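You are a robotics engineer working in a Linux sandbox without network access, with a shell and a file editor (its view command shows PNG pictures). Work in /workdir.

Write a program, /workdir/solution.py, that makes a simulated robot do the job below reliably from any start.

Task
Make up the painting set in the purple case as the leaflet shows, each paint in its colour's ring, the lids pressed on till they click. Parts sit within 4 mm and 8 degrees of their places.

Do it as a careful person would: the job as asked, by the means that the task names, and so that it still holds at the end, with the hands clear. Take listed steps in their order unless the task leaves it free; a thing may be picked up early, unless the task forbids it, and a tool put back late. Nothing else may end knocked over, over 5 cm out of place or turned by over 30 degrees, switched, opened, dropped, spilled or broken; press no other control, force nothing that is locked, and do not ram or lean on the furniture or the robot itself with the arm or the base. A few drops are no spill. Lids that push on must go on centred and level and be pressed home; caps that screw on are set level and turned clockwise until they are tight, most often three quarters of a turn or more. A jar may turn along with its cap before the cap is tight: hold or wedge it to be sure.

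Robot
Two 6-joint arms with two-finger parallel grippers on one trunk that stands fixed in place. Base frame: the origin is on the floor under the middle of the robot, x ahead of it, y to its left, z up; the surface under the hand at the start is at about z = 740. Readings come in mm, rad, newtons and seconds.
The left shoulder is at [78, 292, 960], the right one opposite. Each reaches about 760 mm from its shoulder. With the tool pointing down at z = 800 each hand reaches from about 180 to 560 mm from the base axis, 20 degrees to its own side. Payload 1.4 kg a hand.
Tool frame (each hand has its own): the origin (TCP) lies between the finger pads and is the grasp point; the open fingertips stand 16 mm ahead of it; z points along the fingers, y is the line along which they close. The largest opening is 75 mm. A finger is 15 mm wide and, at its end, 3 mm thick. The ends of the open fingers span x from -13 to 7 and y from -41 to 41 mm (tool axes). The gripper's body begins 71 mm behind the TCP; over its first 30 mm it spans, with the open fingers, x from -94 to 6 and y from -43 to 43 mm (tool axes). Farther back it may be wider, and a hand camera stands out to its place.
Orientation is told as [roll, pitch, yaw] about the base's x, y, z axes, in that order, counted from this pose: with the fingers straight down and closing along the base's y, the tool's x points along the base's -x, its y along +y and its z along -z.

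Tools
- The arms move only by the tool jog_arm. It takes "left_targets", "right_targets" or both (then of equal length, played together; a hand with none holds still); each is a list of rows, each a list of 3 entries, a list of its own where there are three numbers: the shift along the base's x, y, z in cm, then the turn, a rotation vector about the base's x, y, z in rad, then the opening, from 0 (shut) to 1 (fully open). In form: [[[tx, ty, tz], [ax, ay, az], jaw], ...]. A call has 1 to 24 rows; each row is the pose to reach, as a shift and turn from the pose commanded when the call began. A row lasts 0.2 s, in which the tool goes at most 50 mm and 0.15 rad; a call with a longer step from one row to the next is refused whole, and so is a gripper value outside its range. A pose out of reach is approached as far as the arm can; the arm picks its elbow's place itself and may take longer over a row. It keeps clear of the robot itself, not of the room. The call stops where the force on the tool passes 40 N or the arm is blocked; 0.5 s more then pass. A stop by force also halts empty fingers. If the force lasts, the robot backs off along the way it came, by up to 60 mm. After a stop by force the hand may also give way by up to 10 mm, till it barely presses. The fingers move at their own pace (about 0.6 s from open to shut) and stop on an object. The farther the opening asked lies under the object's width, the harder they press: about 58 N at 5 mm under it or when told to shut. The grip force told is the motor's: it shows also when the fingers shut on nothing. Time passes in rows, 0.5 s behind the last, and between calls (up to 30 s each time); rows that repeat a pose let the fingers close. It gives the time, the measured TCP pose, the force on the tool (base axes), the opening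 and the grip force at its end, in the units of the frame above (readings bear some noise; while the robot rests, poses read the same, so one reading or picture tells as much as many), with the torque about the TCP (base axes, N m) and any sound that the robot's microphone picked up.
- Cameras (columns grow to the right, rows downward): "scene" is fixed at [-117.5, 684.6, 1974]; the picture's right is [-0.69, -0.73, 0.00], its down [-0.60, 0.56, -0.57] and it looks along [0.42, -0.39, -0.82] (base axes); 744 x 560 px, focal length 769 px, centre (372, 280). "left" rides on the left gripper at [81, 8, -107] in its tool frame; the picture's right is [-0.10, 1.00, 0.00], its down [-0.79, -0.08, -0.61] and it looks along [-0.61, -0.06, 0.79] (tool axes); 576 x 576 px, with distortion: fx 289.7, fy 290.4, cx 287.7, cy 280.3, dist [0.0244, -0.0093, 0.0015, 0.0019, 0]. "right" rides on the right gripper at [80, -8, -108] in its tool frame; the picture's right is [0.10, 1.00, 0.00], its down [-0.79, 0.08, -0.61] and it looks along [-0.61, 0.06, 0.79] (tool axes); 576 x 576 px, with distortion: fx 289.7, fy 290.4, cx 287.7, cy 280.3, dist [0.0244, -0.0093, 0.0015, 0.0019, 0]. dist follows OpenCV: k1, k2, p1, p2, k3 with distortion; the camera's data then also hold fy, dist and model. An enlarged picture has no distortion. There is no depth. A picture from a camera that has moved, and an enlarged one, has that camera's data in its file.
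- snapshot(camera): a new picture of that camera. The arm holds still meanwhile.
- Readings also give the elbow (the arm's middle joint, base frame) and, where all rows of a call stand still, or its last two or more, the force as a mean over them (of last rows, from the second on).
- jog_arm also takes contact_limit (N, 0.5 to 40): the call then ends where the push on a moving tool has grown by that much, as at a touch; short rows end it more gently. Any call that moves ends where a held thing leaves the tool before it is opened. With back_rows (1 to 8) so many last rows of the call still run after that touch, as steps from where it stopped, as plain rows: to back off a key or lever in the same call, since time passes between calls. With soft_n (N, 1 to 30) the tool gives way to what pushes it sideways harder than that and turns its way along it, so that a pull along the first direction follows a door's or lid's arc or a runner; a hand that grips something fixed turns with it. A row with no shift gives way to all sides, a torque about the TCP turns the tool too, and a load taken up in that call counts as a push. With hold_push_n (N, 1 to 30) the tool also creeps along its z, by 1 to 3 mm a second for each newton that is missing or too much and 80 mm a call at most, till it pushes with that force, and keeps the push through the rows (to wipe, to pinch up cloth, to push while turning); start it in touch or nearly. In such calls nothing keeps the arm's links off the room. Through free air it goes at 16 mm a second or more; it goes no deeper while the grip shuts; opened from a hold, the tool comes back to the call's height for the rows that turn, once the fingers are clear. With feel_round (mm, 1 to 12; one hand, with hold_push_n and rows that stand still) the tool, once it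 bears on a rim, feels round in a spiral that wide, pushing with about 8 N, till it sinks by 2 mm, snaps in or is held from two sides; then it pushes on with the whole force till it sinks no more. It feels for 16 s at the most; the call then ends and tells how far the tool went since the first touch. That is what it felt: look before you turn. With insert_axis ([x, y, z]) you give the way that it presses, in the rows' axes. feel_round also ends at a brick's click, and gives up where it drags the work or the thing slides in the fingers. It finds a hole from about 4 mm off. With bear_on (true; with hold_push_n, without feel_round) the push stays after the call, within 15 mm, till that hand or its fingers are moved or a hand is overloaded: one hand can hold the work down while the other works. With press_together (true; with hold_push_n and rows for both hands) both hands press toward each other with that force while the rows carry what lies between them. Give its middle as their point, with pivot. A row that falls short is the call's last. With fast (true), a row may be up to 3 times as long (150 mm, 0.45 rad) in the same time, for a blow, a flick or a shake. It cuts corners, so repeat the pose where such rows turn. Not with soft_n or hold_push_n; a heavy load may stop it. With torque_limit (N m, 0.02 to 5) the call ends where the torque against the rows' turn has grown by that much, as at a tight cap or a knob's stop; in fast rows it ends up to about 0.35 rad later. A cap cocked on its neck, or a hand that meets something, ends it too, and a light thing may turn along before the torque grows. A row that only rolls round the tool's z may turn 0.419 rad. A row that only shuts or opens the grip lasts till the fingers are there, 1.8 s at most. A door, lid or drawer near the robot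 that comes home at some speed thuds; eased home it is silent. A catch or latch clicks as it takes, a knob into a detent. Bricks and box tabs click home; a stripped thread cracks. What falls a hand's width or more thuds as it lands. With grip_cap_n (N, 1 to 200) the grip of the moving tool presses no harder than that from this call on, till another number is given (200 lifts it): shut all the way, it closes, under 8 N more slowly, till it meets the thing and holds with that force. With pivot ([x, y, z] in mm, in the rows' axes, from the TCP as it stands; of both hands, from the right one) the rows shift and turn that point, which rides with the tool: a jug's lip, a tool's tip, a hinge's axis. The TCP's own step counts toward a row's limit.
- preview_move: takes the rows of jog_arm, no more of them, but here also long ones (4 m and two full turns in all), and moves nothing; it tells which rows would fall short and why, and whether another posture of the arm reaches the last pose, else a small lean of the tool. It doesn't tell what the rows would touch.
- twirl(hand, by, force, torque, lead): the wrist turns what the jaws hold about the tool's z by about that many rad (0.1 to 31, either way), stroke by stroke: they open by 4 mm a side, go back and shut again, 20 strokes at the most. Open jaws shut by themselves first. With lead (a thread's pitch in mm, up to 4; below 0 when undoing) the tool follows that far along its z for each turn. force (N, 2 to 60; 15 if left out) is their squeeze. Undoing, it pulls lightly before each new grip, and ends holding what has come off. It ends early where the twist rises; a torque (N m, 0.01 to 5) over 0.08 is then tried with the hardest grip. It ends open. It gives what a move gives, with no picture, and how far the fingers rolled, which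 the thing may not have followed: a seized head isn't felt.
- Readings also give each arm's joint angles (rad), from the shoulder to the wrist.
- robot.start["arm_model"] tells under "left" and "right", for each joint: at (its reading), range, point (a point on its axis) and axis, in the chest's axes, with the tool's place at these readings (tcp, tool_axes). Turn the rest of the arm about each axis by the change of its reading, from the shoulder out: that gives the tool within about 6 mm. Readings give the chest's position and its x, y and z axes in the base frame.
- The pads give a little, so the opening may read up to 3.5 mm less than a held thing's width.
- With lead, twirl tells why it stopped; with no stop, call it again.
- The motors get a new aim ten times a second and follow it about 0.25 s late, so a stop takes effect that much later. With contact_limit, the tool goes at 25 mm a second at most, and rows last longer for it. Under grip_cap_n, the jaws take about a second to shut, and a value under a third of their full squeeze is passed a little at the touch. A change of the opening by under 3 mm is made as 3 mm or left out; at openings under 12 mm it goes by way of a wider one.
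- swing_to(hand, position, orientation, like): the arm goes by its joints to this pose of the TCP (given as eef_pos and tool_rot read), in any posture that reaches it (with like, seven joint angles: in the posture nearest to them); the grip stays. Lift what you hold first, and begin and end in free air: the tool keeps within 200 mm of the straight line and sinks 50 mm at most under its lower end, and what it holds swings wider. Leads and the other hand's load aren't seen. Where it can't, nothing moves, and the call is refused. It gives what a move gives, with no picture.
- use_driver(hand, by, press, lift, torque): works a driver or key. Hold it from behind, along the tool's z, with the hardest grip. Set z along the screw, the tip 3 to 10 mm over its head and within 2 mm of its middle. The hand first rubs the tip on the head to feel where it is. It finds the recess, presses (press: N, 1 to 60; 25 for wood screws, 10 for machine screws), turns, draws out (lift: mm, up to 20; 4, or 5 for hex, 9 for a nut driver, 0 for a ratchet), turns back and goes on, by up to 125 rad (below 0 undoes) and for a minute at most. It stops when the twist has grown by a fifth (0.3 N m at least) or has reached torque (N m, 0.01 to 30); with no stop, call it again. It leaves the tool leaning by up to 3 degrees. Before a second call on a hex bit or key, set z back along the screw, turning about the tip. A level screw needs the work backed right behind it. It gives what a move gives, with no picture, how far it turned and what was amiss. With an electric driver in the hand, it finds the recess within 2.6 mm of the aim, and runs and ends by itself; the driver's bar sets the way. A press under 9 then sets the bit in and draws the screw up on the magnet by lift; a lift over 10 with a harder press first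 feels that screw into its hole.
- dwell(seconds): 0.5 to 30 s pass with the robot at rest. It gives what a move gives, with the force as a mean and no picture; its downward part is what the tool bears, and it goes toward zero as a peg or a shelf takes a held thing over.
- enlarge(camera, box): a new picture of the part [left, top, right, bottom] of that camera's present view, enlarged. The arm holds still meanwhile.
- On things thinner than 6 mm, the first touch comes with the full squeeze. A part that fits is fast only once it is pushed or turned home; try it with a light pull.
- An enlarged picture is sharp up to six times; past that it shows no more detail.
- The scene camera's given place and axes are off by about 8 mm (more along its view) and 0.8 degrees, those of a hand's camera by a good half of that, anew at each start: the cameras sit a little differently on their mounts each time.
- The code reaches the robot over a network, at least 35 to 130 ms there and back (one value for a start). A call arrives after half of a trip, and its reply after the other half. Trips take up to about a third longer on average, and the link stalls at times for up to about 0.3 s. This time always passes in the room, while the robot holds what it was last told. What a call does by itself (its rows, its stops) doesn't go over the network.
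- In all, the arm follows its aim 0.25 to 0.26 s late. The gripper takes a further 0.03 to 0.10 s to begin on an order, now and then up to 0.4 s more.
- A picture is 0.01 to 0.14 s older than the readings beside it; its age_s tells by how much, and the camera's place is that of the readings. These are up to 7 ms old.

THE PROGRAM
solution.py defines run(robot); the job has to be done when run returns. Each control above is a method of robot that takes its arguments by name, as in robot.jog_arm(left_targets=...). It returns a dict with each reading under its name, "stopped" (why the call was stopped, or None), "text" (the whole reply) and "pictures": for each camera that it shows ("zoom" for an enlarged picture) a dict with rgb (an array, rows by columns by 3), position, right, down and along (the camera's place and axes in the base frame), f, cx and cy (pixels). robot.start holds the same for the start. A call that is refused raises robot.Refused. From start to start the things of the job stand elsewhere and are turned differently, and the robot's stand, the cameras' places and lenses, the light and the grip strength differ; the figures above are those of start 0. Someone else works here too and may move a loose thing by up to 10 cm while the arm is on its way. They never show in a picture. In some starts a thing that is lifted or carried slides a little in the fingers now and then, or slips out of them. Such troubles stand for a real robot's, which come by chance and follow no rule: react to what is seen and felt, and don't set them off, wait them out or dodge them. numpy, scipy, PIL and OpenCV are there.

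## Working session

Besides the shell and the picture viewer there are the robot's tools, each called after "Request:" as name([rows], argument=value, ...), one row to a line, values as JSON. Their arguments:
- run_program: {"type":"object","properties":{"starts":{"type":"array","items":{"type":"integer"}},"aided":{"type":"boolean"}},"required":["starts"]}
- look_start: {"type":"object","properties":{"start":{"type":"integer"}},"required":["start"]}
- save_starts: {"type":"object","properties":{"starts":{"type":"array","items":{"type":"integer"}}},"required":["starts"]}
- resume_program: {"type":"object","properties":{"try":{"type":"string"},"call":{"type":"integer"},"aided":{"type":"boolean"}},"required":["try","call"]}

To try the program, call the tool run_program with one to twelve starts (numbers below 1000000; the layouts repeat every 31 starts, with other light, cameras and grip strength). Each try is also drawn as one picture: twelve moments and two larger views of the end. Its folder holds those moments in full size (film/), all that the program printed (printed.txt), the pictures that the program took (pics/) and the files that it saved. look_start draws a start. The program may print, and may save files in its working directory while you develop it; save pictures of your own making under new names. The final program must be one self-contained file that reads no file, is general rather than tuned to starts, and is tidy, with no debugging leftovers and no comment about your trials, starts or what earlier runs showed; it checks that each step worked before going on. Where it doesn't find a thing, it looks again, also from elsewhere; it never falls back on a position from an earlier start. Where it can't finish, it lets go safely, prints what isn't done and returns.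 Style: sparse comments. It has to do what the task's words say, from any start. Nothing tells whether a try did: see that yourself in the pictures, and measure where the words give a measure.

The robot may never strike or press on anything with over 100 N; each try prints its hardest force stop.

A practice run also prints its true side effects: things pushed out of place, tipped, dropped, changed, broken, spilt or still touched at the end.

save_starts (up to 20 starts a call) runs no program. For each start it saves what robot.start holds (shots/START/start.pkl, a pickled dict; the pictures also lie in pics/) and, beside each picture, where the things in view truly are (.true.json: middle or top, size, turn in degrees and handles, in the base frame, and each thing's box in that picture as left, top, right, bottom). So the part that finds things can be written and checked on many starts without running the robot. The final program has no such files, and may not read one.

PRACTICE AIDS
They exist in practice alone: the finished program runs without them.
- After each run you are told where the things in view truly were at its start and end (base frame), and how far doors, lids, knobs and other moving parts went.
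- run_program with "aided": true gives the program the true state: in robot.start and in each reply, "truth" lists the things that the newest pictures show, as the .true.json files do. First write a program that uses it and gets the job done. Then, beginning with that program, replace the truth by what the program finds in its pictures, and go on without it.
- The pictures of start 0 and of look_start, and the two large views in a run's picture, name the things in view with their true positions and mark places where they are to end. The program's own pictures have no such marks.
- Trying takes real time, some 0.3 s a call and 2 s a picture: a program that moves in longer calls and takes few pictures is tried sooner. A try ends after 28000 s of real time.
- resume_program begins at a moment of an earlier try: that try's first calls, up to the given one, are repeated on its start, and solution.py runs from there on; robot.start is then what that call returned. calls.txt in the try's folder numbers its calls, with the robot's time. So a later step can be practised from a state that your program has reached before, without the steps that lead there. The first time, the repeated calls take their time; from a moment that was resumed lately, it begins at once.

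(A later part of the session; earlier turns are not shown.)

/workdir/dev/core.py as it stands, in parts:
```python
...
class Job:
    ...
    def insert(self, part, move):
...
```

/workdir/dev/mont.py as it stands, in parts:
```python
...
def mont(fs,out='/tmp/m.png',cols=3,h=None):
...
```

View /workdir/runs/050_start426/film.png

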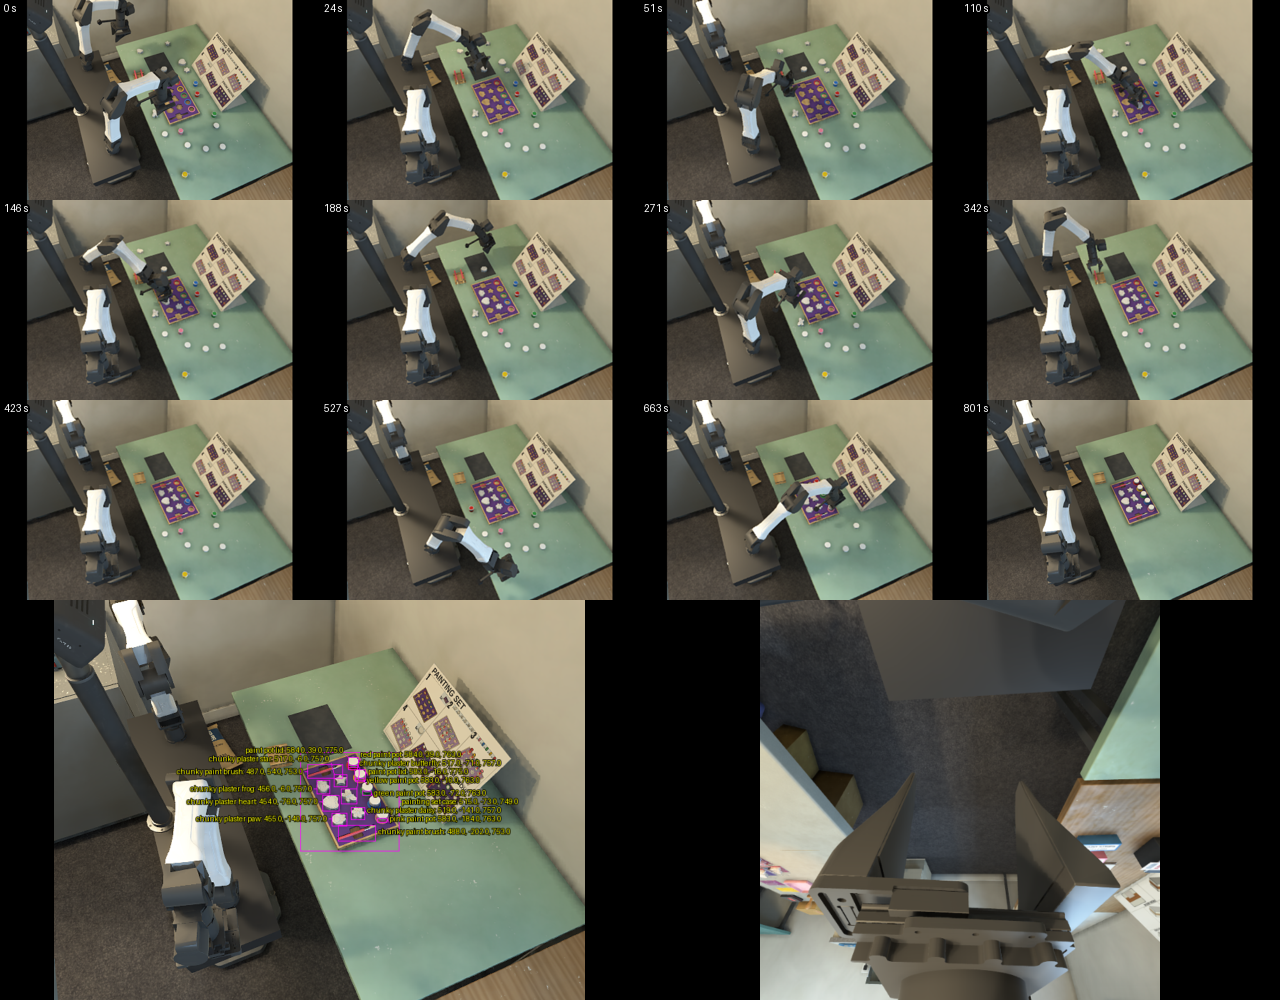

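```bash
cd /workdir && sed -n 2225,2290p solution.py; echo ...; sed -n 2425,2568p solution.py
```

```text
        for heading in (0, 50, -50):
            view = len(seen) < len(parts) and self.overlook(self.cal.case()[:2, 3], heading)
            if view and (self.sight.case(view, self.sight.bodies()) is not None or self.spot_case(view)):
                seen += [p for p in parts if p not in seen and self.sight.seated(view, p.model, p.place)]
        return seen

    # Taking

    def plan(self, part, before=None):
        move = self.planner.plan(part, self.world.places(part.model.name), self.hand, before)
        if move is None:
            part.setbacks += 2
            raise Setback("there is no way to take it")
        return move

    def approach(self, part):
        """Brings the open hand over the part and sights it there till it is seen at rest; gives the move to make."""
        move = self.plan(part)
        for _ in range(5):
            self.use(move.hand)
            first, hover, jaw = part.xy, self.planner.lookout(move.hand, part.pose @ move.grasp), max(move.opening, 50)
            if not self.rig.arrive(move.hand, *self.stations(hover, jaw=jaw), jaw=jaw):
                part.tried.append(hover[:3, :3])
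                move = self.plan(part)
                continue
            for margin in (3.0, 2.0, 2.0):
                last, T = part.pose, self.sight.lying(self.close_up(part.model, part.pose, margin), part)
                if T is None:
                    part.tried.append(hover[:3, :3])
                    raise Setback("it is not where it was")
                self.world.put(part, T)
                if margin < 3 and norm(between(last, part.pose)[:2]) < 2.5:
                    break
            else:
                continue
            move = self.plan(part, move if norm(part.xy - first) < 20 else None)
            T = part.pose @ move.grasp
            off = between(hover, self.planner.lookout(move.hand, T))
            if move.hand == self.hand and norm(off[:3]) < 12 and norm(off[3:]) < 6 * DEG:
                if not self.planner.hidden(move.hand, T) or self.rig.arrive(move.hand, raised(T, HOVER)):
                    return move
        raise Setback("the hand does not come to rest over it")

    def descend(self, part, move, top=HOVER):
        """Comes down from the hover, and does so again while the hand is seen to be off its mark."""
        rig, hand, rows = self.rig, self.hand, np.zeros((0, 6))
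        for _ in range(3):
            T = part.pose @ move.grasp
            rig.play(hand, np.r_[rows, rig.descent(hand, T, top)], move.opening)
            hidden = self.planner.hidden(hand, T)
            seen = part.pose if hidden else self.sight.in_jaws(self.close_up(part.model, part.pose), part)
            if seen is None:
                raise Setback("it does not show between the fingers")
            part.pose, tool = settled(seen), rig.tool(hand)
            off = between(tool, part.pose @ move.grasp)
            across = off[:3] @ tool[:3, 1]
            amiss = norm((off[:3] - across * tool[:3, 1]) * [1, 1, 1.3])
            if amiss < 2.6 and abs(across) < 4 and norm(off[3:]) < 7 * DEG:
                return
            if norm(off[:3]) > 25 or norm(off[3:]) > 30 * DEG:
                raise Setback("it is not between the fingers")
            rig.miss[:3] += 0.8 * between(tool, T)[:3].clip(-6, 6)
            top, rows = 30, rig.route(hand, [raised(tool, 30)], 15)
        if off[2] < -3.8:
            raise Setback("something holds the hand up")

...
        grip = rig.tool(hand)[:3, 1]
        goal = pose(aside * grip + BEYOND[attempt] * np.cross(grip, UP)) @ top
        # A nearly straight arm cannot level the part all the way.
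        least = np.clip((10 - self.cal.joints(hand, goal @ inv(self.held))[1]) / 3.5, 0, 3)
        T = np.array([raised(tipped(goal, u, -short * s, max(tip * t, least)), -depth) for depth, t, s, _, _ in STROKE])
        T = T @ inv(self.held)
        q = rig.joints(hand, pose(rig.miss[:3]) @ T)
        q = q + rig.push(hand, q, self.held[:3, 3], across * STROKE[:, 3:4] * u - down * STROKE[:, 4:] * UP)
        succeeds(model.name, rig.play, hand, np.r_[rig.descent(hand, T[0], POISE + STROKE[0, 0]), rig.led(q)])
        self.check_hold(move)
        end = between(top, rig.tool(hand) @ self.held)
        return end[:3]

    def press(self, move):
        """Bears straight down on the held lid, harder each time; gives whether it has clicked."""
        rig, hand, clicks = self.rig, self.hand, self.rig.clicks
        for force in (22, 28, 34):
            bear = rig.push(hand, rig.q(hand), self.held[:3, 3], -force * UP)
            rows = rig.sent(hand) + np.array([0, 0, 0.3, 0.6, 0.85, 1, 1, 0.6, 0.25, 0])[:, None] * bear
            # A lid that is home holds the arm up, which may end the call.
            with contextlib.suppress(Setback):
                rig.play(hand, rows, 0, grip_cap_n=200)
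            if rig.clicks > clicks:
                return True
            self.check_hold(move)
        return False

    def insert(self, part, move):
        rig, lid, clicks = self.rig, part.model.name == "lid", self.rig.clicks
        aside = 0.0
        for attempt in range(len(BEYOND)):
            end = self.edge_in(part, move, attempt, aside)
            sunk, aside = end[2] < -3.2, np.clip(aside - 0.6 * end @ rig.tool(self.hand)[:3, 1], -3, 3)
            if (rig.clicks > clicks or sunk and self.press(move)) if lid else sunk:
                break
            if self.lack_of_room(part) > 1.5:
                raise Setback("the fingers sit too low on it")
            if attempt and end[2] > 5:
                raise Setback("something is in the way")
        else:
            raise Setback("it does not go home")
        part.pose, part.place = self.cal.case() @ move.goal, move.place
        self.release()
        view = rig.look(self.hand)
        self.cal.loosen_case(2)
        self.sight.case(view, self.sight.bodies())
        if not (self.sight.seated(view, part.model, part.place) or lid or self.in_place([part])):
            part.lose()
            raise Setback("it does not show in its place")

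    # The job

    def transfer(self, part):
        """Takes the part to its place, or a stage nearer to it."""
        move = self.approach(part)
        part.tried.append((part.pose @ move.grasp)[:3, :3])
        self.descend(part, move)
        if isinstance(move, Drag):
            self.drag(part, move)
        elif move.place:
            self.pick(part, move)
            self.insert(part, move)
        else:
            self.pick(part, move)
            self.set_down(part, move.goal)
        part.tried.pop()

    def recover(self, part=None):
        """Lifts the hand clear and puts back what it still holds; the part is then to be looked for."""
        rig, hand = self.rig, self.hand
        if hand:
            self.rise(40, rig.opening(hand) + RELEASE if self.held is None else 0)
        if self.held is not None and rig.opening(hand) < 5:
            part.pose, self.held = level(rig.tool(hand) @ self.held), None
        if self.held is not None:
            self.set_down(part, self.planner.refuge(hand, part, self.held))
            self.locate_case()
        if part and not part.place:
            part.lose()

    def urgency(self, part):
        """Missing parts come first, then far ones, while the case is low, then those beside the arm in use."""
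        if part.pose is None:
            return -(part.setbacks // 3), np.inf
        return -(part.setbacks // 3), part.range * 10 if part.range > 640 else SIDE[self.hand or "left"] * part.xy[1]

    def next_part(self):
        for names in STEPS:
            todo = [p for p in self.world.kit if p.model.name in names and not p.place and p.setbacks < 6]
            todo = [p for p in todo if self.world.places(p.model.name)]
            if todo:
                return max(todo, key=self.urgency)
        return None

    def work(self, part):
        if not succeeds(part.model.name, self.search if part.pose is None else self.transfer, part):
            part.setbacks += 1
            any(succeeds(part.model.name, self.recover, part) for _ in range(3))
            self.held = None
            if part.setbacks > 1:
                succeeds("review", self.review)

    def prepare(self):
        self.recover()
        for hand in SIDE:
            self.rig.go(hand, PARKED)
        self.hand = None
        self.locate_case()
        for hand in SIDE:
            self.calibrate(hand)
        self.first_case = self.cal.case()
        self.survey()
        for part in self.world.kit:
            if part.pose is None:
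                self.work(part)

    def review(self):
        """Looks the set over; what does not show in its place is to be done again."""
        lidded = [p.place for p in self.world.parts if p.model.name == "lid"]
        parts = [p for p in self.world.parts if p.place and not (p.model.name in PAINTS and p.place in lidded)]
        seen = self.in_place(parts)
        amiss = [p for p in parts if p not in seen]
        for part in amiss:
            if part.model.name != "lid":
                part.lose()
        if amiss:
            raise Setback("not seen in place: " + ", ".join(p.model.name for p in amiss))

    def run(self):
        if any(succeeds("start", self.prepare) for _ in range(3)):
            for _ in range(3):
                for part in itertools.islice(iter(self.next_part, None), 70):
                    self.work(part)
                if succeeds("review", self.review) and all(part.place for part in self.world.kit):
                    break
                for part in self.world.kit:
                    part.setbacks = min(part.setbacks, 3)
        any(succeeds("end", self.use, None) for _ in range(3))
        undone = [p.model.name for p in self.world.kit if not p.place]
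        print("Not done: " + ", ".join(undone) if undone else "The set is made up.")


def run(robot):
    Job(robot).run()
```

```bash
cd /workdir && cat dev/mont.py; awk '$2>415 && $2<530' runs/050_start426/calls.txt | tr '\n' ';'; echo; ls runs/050_start426/pics/*.png | sed 's/.*\///' | tr '\n' ' '; cat runs/050_start426/pics/017_zoom.json
```

```text
import sys
from PIL import Image, ImageDraw
def mont(fs,out='/tmp/m.png',cols=3,h=None):
    ims=[Image.open(f).convert('RGB') if isinstance(f,str) else Image.fromarray(f) for f in fs]
    if h: ims=[i.resize((int(i.width*h/i.height),h),Image.LANCZOS) for i in ims]
    W=max(i.width for i in ims);H=max(i.height for i in ims)
    im=Image.new('RGB',(W*min(cols,len(ims)),H*((len(ims)+cols-1)//cols)))
    for k,i in enumerate(ims):
        if isinstance(fs[k],str): ImageDraw.Draw(i).text((3,3),fs[k].split('/')[-1],fill=(255,255,0))
        im.paste(i,((k%cols)*W,(k//cols)*H))
    im.save(out)
if __name__=='__main__':
    mont(sys.argv[3:],cols=int(sys.argv[1]),h=int(sys.argv[2]) or None)
194 415.1 s jog_arm;195 417.1 s jog_arm;196 417.2 s enlarge;197 421.1 s jog_arm;198 423.1 s swing_to;199 425.1 s swing_to;200 429.4 s jog_arm;201 429.5 s enlarge;202 429.7 s enlarge;203 433.1 s jog_arm;204 433.2 s enlarge;205 435.2 s jog_arm;206 437.9 s jog_arm;207 438.0 s enlarge;208 443.5 s enlarge;209 446.8 s jog_arm;210 446.9 s enlarge;211 447.2 s enlarge;212 450.6 s jog_arm;213 450.7 s enlarge;214 452.7 s jog_arm;215 452.8 s enlarge;216 457.9 s jog_arm;217 458.1 s enlarge;218 459.5 s enlarge;219 464.5 s jog_arm;220 467.8 s jog_arm;221 467.9 s enlarge;222 469.3 s enlarge;223 474.2 s jog_arm;224 477.8 s jog_arm;225 477.9 s enlarge;226 479.2 s enlarge;227 484.2 s jog_arm;228 486.1 s jog_arm;229 492.8 s jog_arm;230 494.9 s jog_arm;231 495.0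 s enlarge;232 498.9 s jog_arm;233 500.2 s jog_arm;234 502.2 s jog_arm;235 507.7 s jog_arm;236 509.5 s jog_arm;237 511.5 s swing_to;238 511.6 s enlarge;239 512.7 s enlarge;240 514.9 s swing_to;241 518.3 s jog_arm;242 518.4 s enlarge;243 521.6 s jog_arm;244 521.7 s enlarge;245 522.4 s enlarge;246 527.4 s jog_arm;247 527.5 s enlarge;248 527.9 s enlarge;
000_left.png 000_right.png 000_scene.png 003_zoom.png 004_zoom.png 009_zoom.png 011_zoom.png 014_zoom.png 017_zoom.png 019_zoom.png 026_zoom.png 029_zoom.png 031_zoom.png 034_zoom.png 036_zoom.png 040_zoom.png 041_zoom.png 042_zoom.png 043_zoom.png 044_zoom.png 045_zoom.png 046_zoom.png 047_zoom.png 048_zoom.png 049_zoom.png 053_zoom.png 054_zoom.png 057_zoom.png 059_zoom.png 062_zoom.png 063_zoom.png 067_zoom.png 070_zoom.png 071_zoom.png 073_zoom.png 075_zoom.png 078_zoom.png 079_zoom.png 083_zoom.png 087_zoom.png 088_zoom.png 090_zoom.png 093_zoom.png 097_zoom.png 098_zoom.png 101_zoom.png 105_zoom.png 106_zoom.png 108_zoom.png 110_zoom.png 114_zoom.png 115_zoom.png 118_zoom.png 122_zoom.png 123_zoom.png 125_zoom.png 127_zoom.png 131_zoom.png 132_zoom.png 135_zoom.png 141_zoom.png 146_zoom.png 147_zoom.png 149_zoom.png 150_zoom.png 152_zoom.png 154_zoom.png 158_zoom.png 159_zoom.png 163_zoom.png 169_zoom.png 170_zoom.png 173_zoom.png 175_zoom.png 177_zoom.png 178_zoom.png 181_zoom.png 184_zoom.png 185_zoom.png 187_zoom.png 189_zoom.png 192_zoom.png 193_zoom.png 197_zoom.png 200_zoom.png 201_zoom.png 203_zoom.png 205_zoom.png 208_zoom.png 210_zoom.png 214_zoom.png 215_zoom.png 217_zoom.png 220_zoom.png 222_zoom.png 224_zoom.png 225_zoom.png 228_zoom.png 234_zoom.png 235_zoom.png 237_zoom.png 240_zoom.png 241_zoom.png 244_zoom.png 245_zoom.png 247_zoom.png 249_zoom.png 251_zoom.png 252_zoom.png 255_zoom.png 256_zoom.png 260_zoom.png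 261_zoom.png 266_zoom.png 274_zoom.png 275_zoom.png 278_zoom.png 280_zoom.png 281_zoom.png 284_zoom.png 285_zoom.png 287_zoom.png 289_zoom.png 292_zoom.png 293_zoom.png 296_zoom.png 299_zoom.png 300_zoom.png 302_zoom.png 304_zoom.png 306_zoom.png 307_zoom.png 310_zoom.png 312_zoom.png 313_zoom.png 315_zoom.png 317_zoom.png 320_zoom.png 321_zoom.png 324_zoom.png 330_zoom.png 331_zoom.png 333_zoom.png 335_zoom.png 338_zoom.png 339_zoom.png 342_zoom.png 347_zoom.png 348_zoom.png 350_zoom.png 352_zoom.png 354_zoom.png 355_zoom.png 360_zoom.png 362_zoom.png 363_zoom.png 365_zoom.png 367_zoom.png 370_zoom.png 371_zoom.png 375_zoom.png 378_zoom.png 379_zoom.png 381_zoom.png 383_zoom.png 385_zoom.png 387_zoom.png 388_zoom.png 392_zoom.png 394_zoom.png 395_zoom.png 397_zoom.png 400_zoom.png 402_zoom.png 404_zoom.png 405_zoom.png 409_zoom.png 411_zoom.png 412_zoom.png 414_zoom.png 416_zoom.png 418_zoom.png 420_zoom.png 421_zoom.png 427_zoom.png 429_zoom.png {"position": [447.7, 203.8, 918.3], "right": [0.9674, 0.1869, 0.1711], "down": [-0.1631, -0.0576, 0.9849], "along": [0.194, -0.9807, -0.0252], "f": 292.6, "cx": 289.7, "cy": 281.7, "age_s": 0.049}
```

```bash
cd /workdir && python3 - <<'E'
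import sys,glob; sys.path.insert(0,'dev')
from mont import mont
def pics(d):
    calls=[l.split() for l in open(d+'/calls.txt')]
    en=[c for c in calls if c[3]=='enlarge']
    fs=sorted(glob.glob(d+'/pics/*zoom.png'),key=lambda f:int(f.split('/')[-1].split('_')[0]))
    print(len(en),len(fs))
    return list(zip(en,fs))
p=[(c,f) for c,f in pics('runs/050_start426') if 425<float(c[1])<515]
print([(c[1],f[-12:]) for c,f in p])
mont([f for c,f in p],out='/tmp/a.png',cols=6,h=300)
p=[(c,f) for c,f in pics('runs/050_start430') if float(c[1])>440]
print([(c[1],f[-12:]) for c,f in p])
mont([f for c,f in p],out='/tmp/b.png',cols=10,h=190)
E
```

```text
183 183
[('429.5', '234_zoom.png'), ('429.7', '235_zoom.png'), ('433.2', '237_zoom.png'), ('438.0', '240_zoom.png'), ('443.5', '241_zoom.png'), ('446.9', '244_zoom.png'), ('447.2', '245_zoom.png'), ('450.7', '247_zoom.png'), ('452.8', '249_zoom.png'), ('458.1', '251_zoom.png'), ('459.5', '252_zoom.png'), ('467.9', '255_zoom.png'), ('469.3', '256_zoom.png'), ('477.9', '260_zoom.png'), ('479.2', '261_zoom.png'), ('495.0', '266_zoom.png'), ('511.6', '274_zoom.png'), ('512.7', '275_zoom.png')]
164 164
[('446.0', '250_zoom.png'), ('447.4', '251_zoom.png'), ('454.5', '254_zoom.png'), ('459.1', '256_zoom.png'), ('459.3', '257_zoom.png'), ('462.8', '260_zoom.png'), ('465.1', '262_zoom.png'), ('471.6', '264_zoom.png'), ('472.8', '265_zoom.png'), ('479.9', '268_zoom.png'), ('485.6', '270_zoom.png'), ('485.8', '271_zoom.png'), ('489.4', '274_zoom.png'), ('494.1', '277_zoom.png'), ('500.5', '278_zoom.png'), ('505.4', '280_zoom.png'), ('505.6', '281_zoom.png'), ('510.2', '283_zoom.png'), ('516.0', '287_zoom.png'), ('519.1', '289_zoom.png'), ('524.6', '290_zoom.png'), ('529.4', '292_zoom.png'), ('529.7', '293_zoom.png'), ('534.2', '295_zoom.png'),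 ('536.3', '297_zoom.png'), ('541.3', '299_zoom.png'), ('542.1', '300_zoom.png'), ('553.5', '305_zoom.png'), ('558.3', '307_zoom.png'), ('558.6', '308_zoom.png'), ('562.2', '310_zoom.png'), ('564.4', '312_zoom.png'), ('573.1', '315_zoom.png'), ('573.9', '316_zoom.png'), ('583.8', '321_zoom.png'), ('587.5', '323_zoom.png'), ('587.8', '324_zoom.png'), ('591.2', '326_zoom.png'), ('593.3', '328_zoom.png'), ('598.6', '330_zoom.png'), ('599.5', '331_zoom.png'), ('609.7', '336_zoom.png'), ('613.9', '338_zoom.png'), ('614.1', '339_zoom.png'), ('617.7', '341_zoom.png'), ('619.7', '343_zoom.png'), ('625.4', '345_zoom.png'), ('626.4', '346_zoom.png'), ('637.2', '350_zoom.png'), ('641.6', '352_zoom.png'), ('641.8', '353_zoom.png'), ('645.3', '356_zoom.png'), ('647.3', '358_zoom.png'), ('653.8', '360_zoom.png'), ('654.8', '361_zoom.png'), ('666.3', '365_zoom.png'), ('669.2', '367_zoom.png')]
```

View /tmp/a.png

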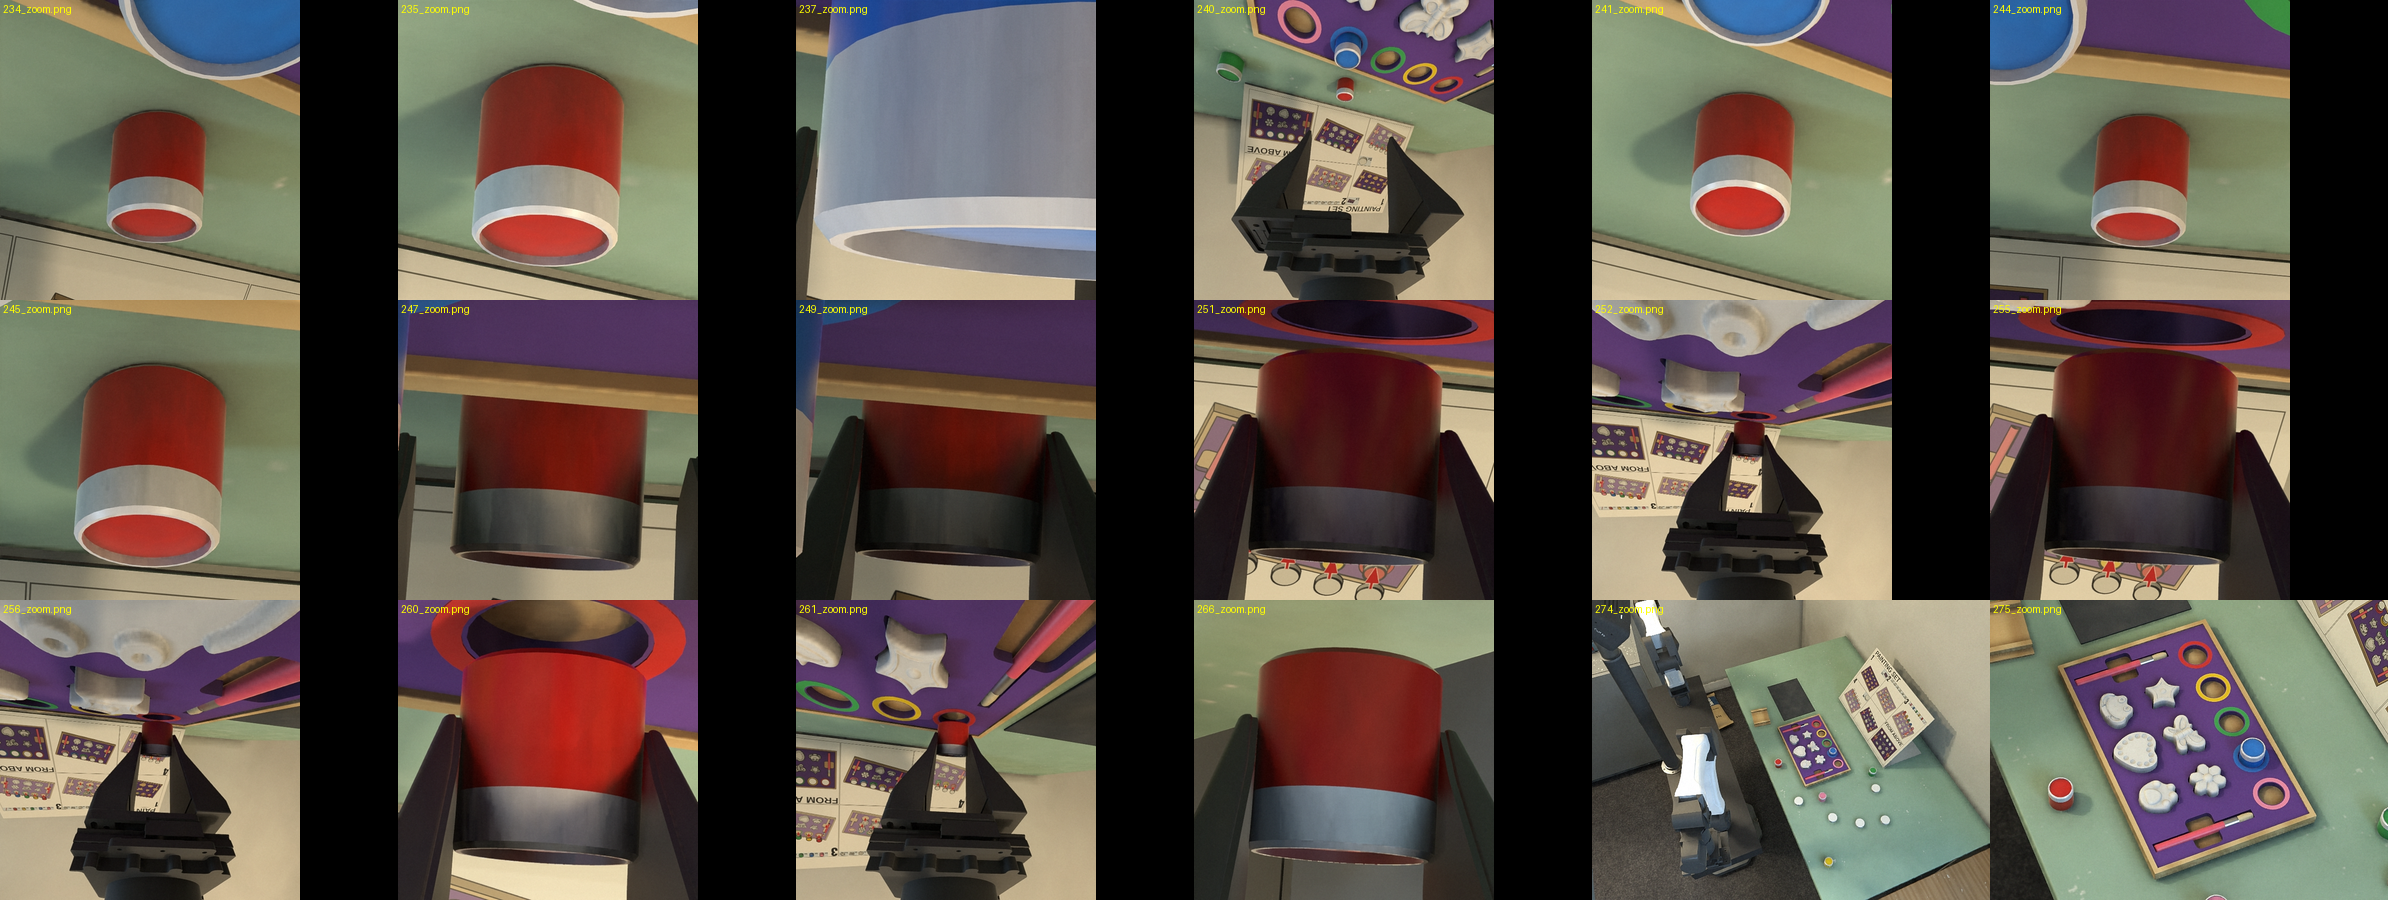

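View /tmp/b.png

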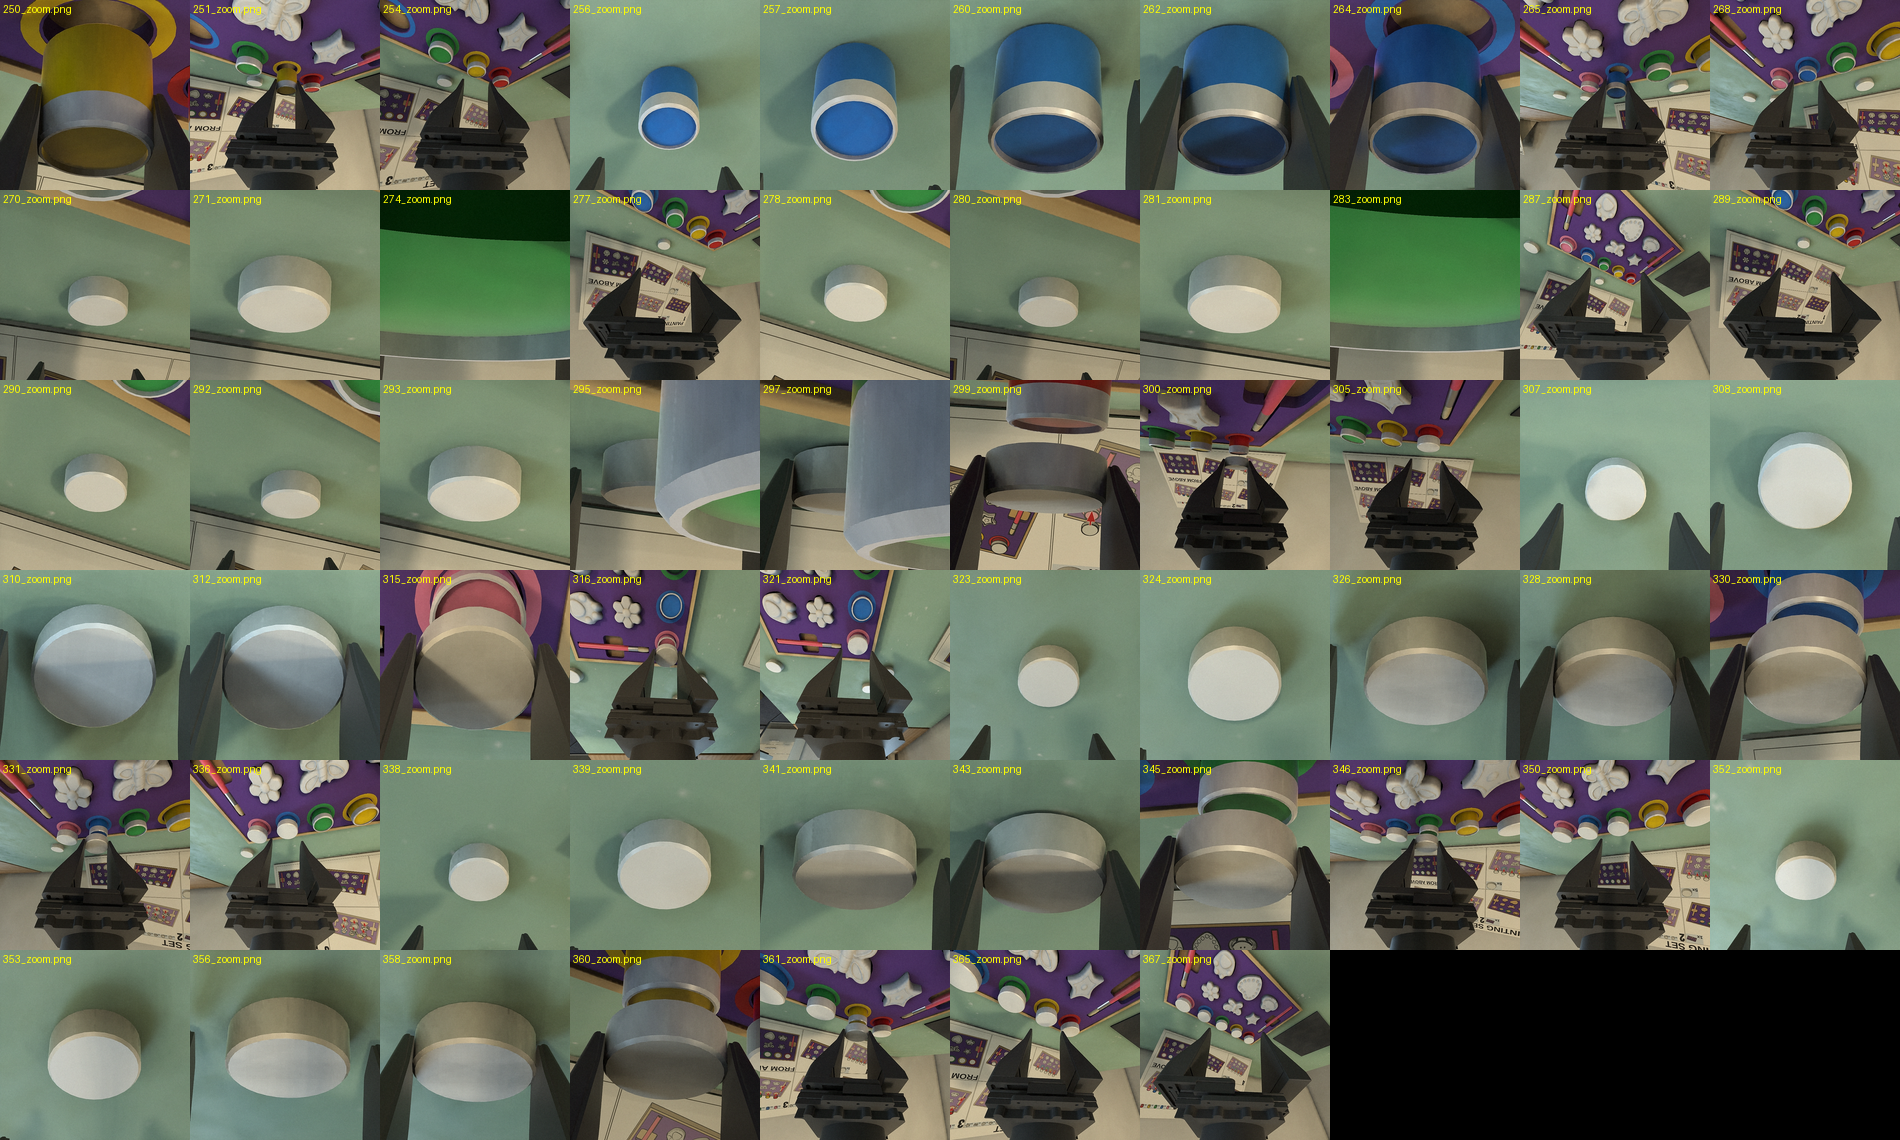

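```bash
cd /workdir && for n in 247 249 251 252 255 256 260 261 266; do echo -n "$n "; cat runs/050_start426/pics/${n}_zoom.json; echo; done; ls dev dev/src_049; grep -n "^class \|    def " solution.py | sed -n '/class Planner/,/class Job/p'
```

```text
247 {"position": [536.1, -104.1, 784.3], "right": [-0.0544, 0.9971, -0.0534], "down": [0.173, 0.0621, 0.983], "along": [0.9834, 0.0443, -0.1759], "f": 1740.2, "cx": 228.2, "cy": 431.7, "age_s": 0.051}
249 {"position": [534.8, -105.6, 782.9], "right": [-0.0534, 0.997, -0.0563], "down": [0.1797, 0.065, 0.9815], "along": [0.9823, 0.0423, -0.1827], "f": 1740.2, "cx": 233.7, "cy": 392.2, "age_s": 0.048}
251 {"position": [448.2, 3.5, 784.1], "right": [-0.2088, 0.9759, -0.0637], "down": [0.0098, 0.0672, 0.9977], "along": [0.9779, 0.2077, -0.0237], "f": 1740.2, "cx": 225.3, "cy": 389.3, "age_s": 0.045}
252 {"position": [448.1, 3.6, 784.0], "right": [-0.2088, 0.9759, -0.0638], "down": [0.0101, 0.0674, 0.9977], "along": [0.9779, 0.2077, -0.024], "f": 292.6, "cx": 289.7, "cy": 281.7, "age_s": 0.026}
255 {"position": [444.5, 2.4, 782.7], "right": [-0.2284, 0.9718, -0.0591], "down": [0.0082, 0.0626, 0.998], "along": [0.9735, 0.2275, -0.0223], "f": 1740.2, "cx": 224.8, "cy": 388.8, "age_s": 0.025}
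256 {"position": [444.5, 2.4, 782.7], "right": [-0.2285, 0.9717, -0.0591], "down": [0.0082, 0.0626, 0.998], "along": [0.9735, 0.2276, -0.0223], "f": 292.6, "cx": 289.7, "cy": 281.7, "age_s": 0.044}
260 {"position": [454.6, 3.4, 831.3], "right": [-0.2454, 0.9686, -0.0396], "down": [0.3091, 0.117, 0.9439], "along": [0.9189, 0.2193, -0.328], "f": 1740.2, "cx": 225.8, "cy": 389.3, "age_s": 0.026}
261 {"position": [454.6, 3.4, 831.2], "right": [-0.2455, 0.9686, -0.0397], "down": [0.3093, 0.1172, 0.9438], "along": [0.9188, 0.2194, -0.3283], "f": 292.6, "cx": 289.7, "cy": 281.7, "age_s": 0.028}
266 {"position": [425.7, -214.3, 798.8], "right": [-0.8449, -0.5348, 0.0039], "down": [-0.045, 0.0784, 0.9959], "along": [-0.5329, 0.8414, -0.0904], "f": 1740.2, "cx": 225.8, "cy": 388.8, "age_s": 0.027}
dev:
__pycache__
ar.py
bm.py
bm2.py
bs.py
bs2.py
build.py
bv.py
bx.py
by.py
by2.py
by3.py
by4.py
c1.py
c2.py
c3.py
c4.py
c5.py
c6.py
c7.py
cal.pkl
cam.py
cl.py
common.py
core.py
cr.py
cv.py
d1.py
drv.py
ds.py
e1.py
e2.py
e3.py
e4.py
e5.py
e6.py
e7.py
eb.py
ed.py
ed_.py
ef.py
endv.py
f1.py
far.py
ff.py
fh.py
final_045.py
final_047.py
final_050.py
fing.pkl
g1.py
ga.py
gp.py
gs.py
gz.py
head.py
ih.py
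ih2.py
ih3.py
k1.py
k2.py
k3.py
kin.py
l1.py
l2.py
l3.py
l4.py
l5.py
l6.py
l7.py
lf.py
lim.py
lo.py
lp.py
lp2.py
lp3.py
ls.py
lw.py
ly.py
m1.py
m2.py
m3.py
m4.py
m5.py
mg.py
mis.py
mis2.py
mkshapes.py
mont.py
ms.py
n154.py
n24.py
n25.py
nb.py
nf.py
nn.sh
oor.py
p1.py
p2.py
p3.py
p4.py
p5.py
pb.py
pf.py
pf2.py
pg.py
pg2.py
ph.py
pk.py
plot.py
pockets.pkl
pp.py
q1.py
q2.py
rec.py
rp.py
se.py
sh.py
sh2.py
sl.py
slips.py
sn.py
src_018
src_022
src_024
src_025
src_026
src_027
src_036
src_037
src_039
src_041
src_043
src_046
src_048b
src_049
src_old
st.py
st2.py
sv.py
tail.py
tm.py
top.py
tr.py
tv.py
tx.py
tx2.py
tx3.py
un.py
unused.py
up1.py
x_body.py
x_body2.py
x_drag.py
x_peek.py
x_rows.py
x_shape.py
x_upset.py
z1.py
z2.py
z3.py
z4.py

dev/src_049:
10_base.py
15_shapes.py
20_view.py
30_case.py
35_gripper.py
36_parts.py
40_arm.py
50_rig.py
55_world.py
57_plan.py
60_sight.py
70_job.py
1612:class Planner:
1613:    def __init__(self, world):
1617:    def points(self, hand, T, opening, margin=0.0):
1622:    def maps(self, part):
1626:    def hidden(self, hand, T, short=5.0):
1631:    def lookout(self, hand, T):
1636:    def strain(self, hand, T, opening, maps, margin=2.0):
1662:    def plan(self, part, places, busy=None, before=None):
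1705:    def by_table(self, model, g, maps, take, leave):
1732:    def turn_up(self, part, before):
1758:    def refuge(self, hand, part, held):
1771:    def drag(self, hand, part, maps):
1805:class Sight:
1808:    def __init__(self, rig, world):
1811:    def mask(self, view, cam, bodies):
1822:    def before(self, view, cam, part, T):
1835:    def bodies(self, without=None):
1838:    def round_case(self):
1841:    def case(self, view, bodies=(), rough=False):
1858:    def fingers(self, view):
1865:    def fit_at(self, view, xy, choices, span, lean=np.eye(3)):
1876:    def closer(self, view, model, T):
1882:        def merit(fit):
1893:    def scan(self, view, low, high):
1897:        def skip(P):
1906:    def seek(self, view, part, xy):
1928:    def patches(self, view, model, spots):
1940:    def lying(self, view, part, span=22):
1960:    def still_upset(self, view, part, span):
1969:    def confirm(self, view, model, T, prior):
1976:    def in_jaws(self, view, part):
1982:    def under_lid(self, view, T, lid):
1990:    def in_hand(self, view, part, held, play):
2005:        def strays(fit):
2008:        def merit(fit):
2018:    def seated(self, view, model, place, least=0.4):
2033:    def bedded(view, cam, T):
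2076:class Job:
```

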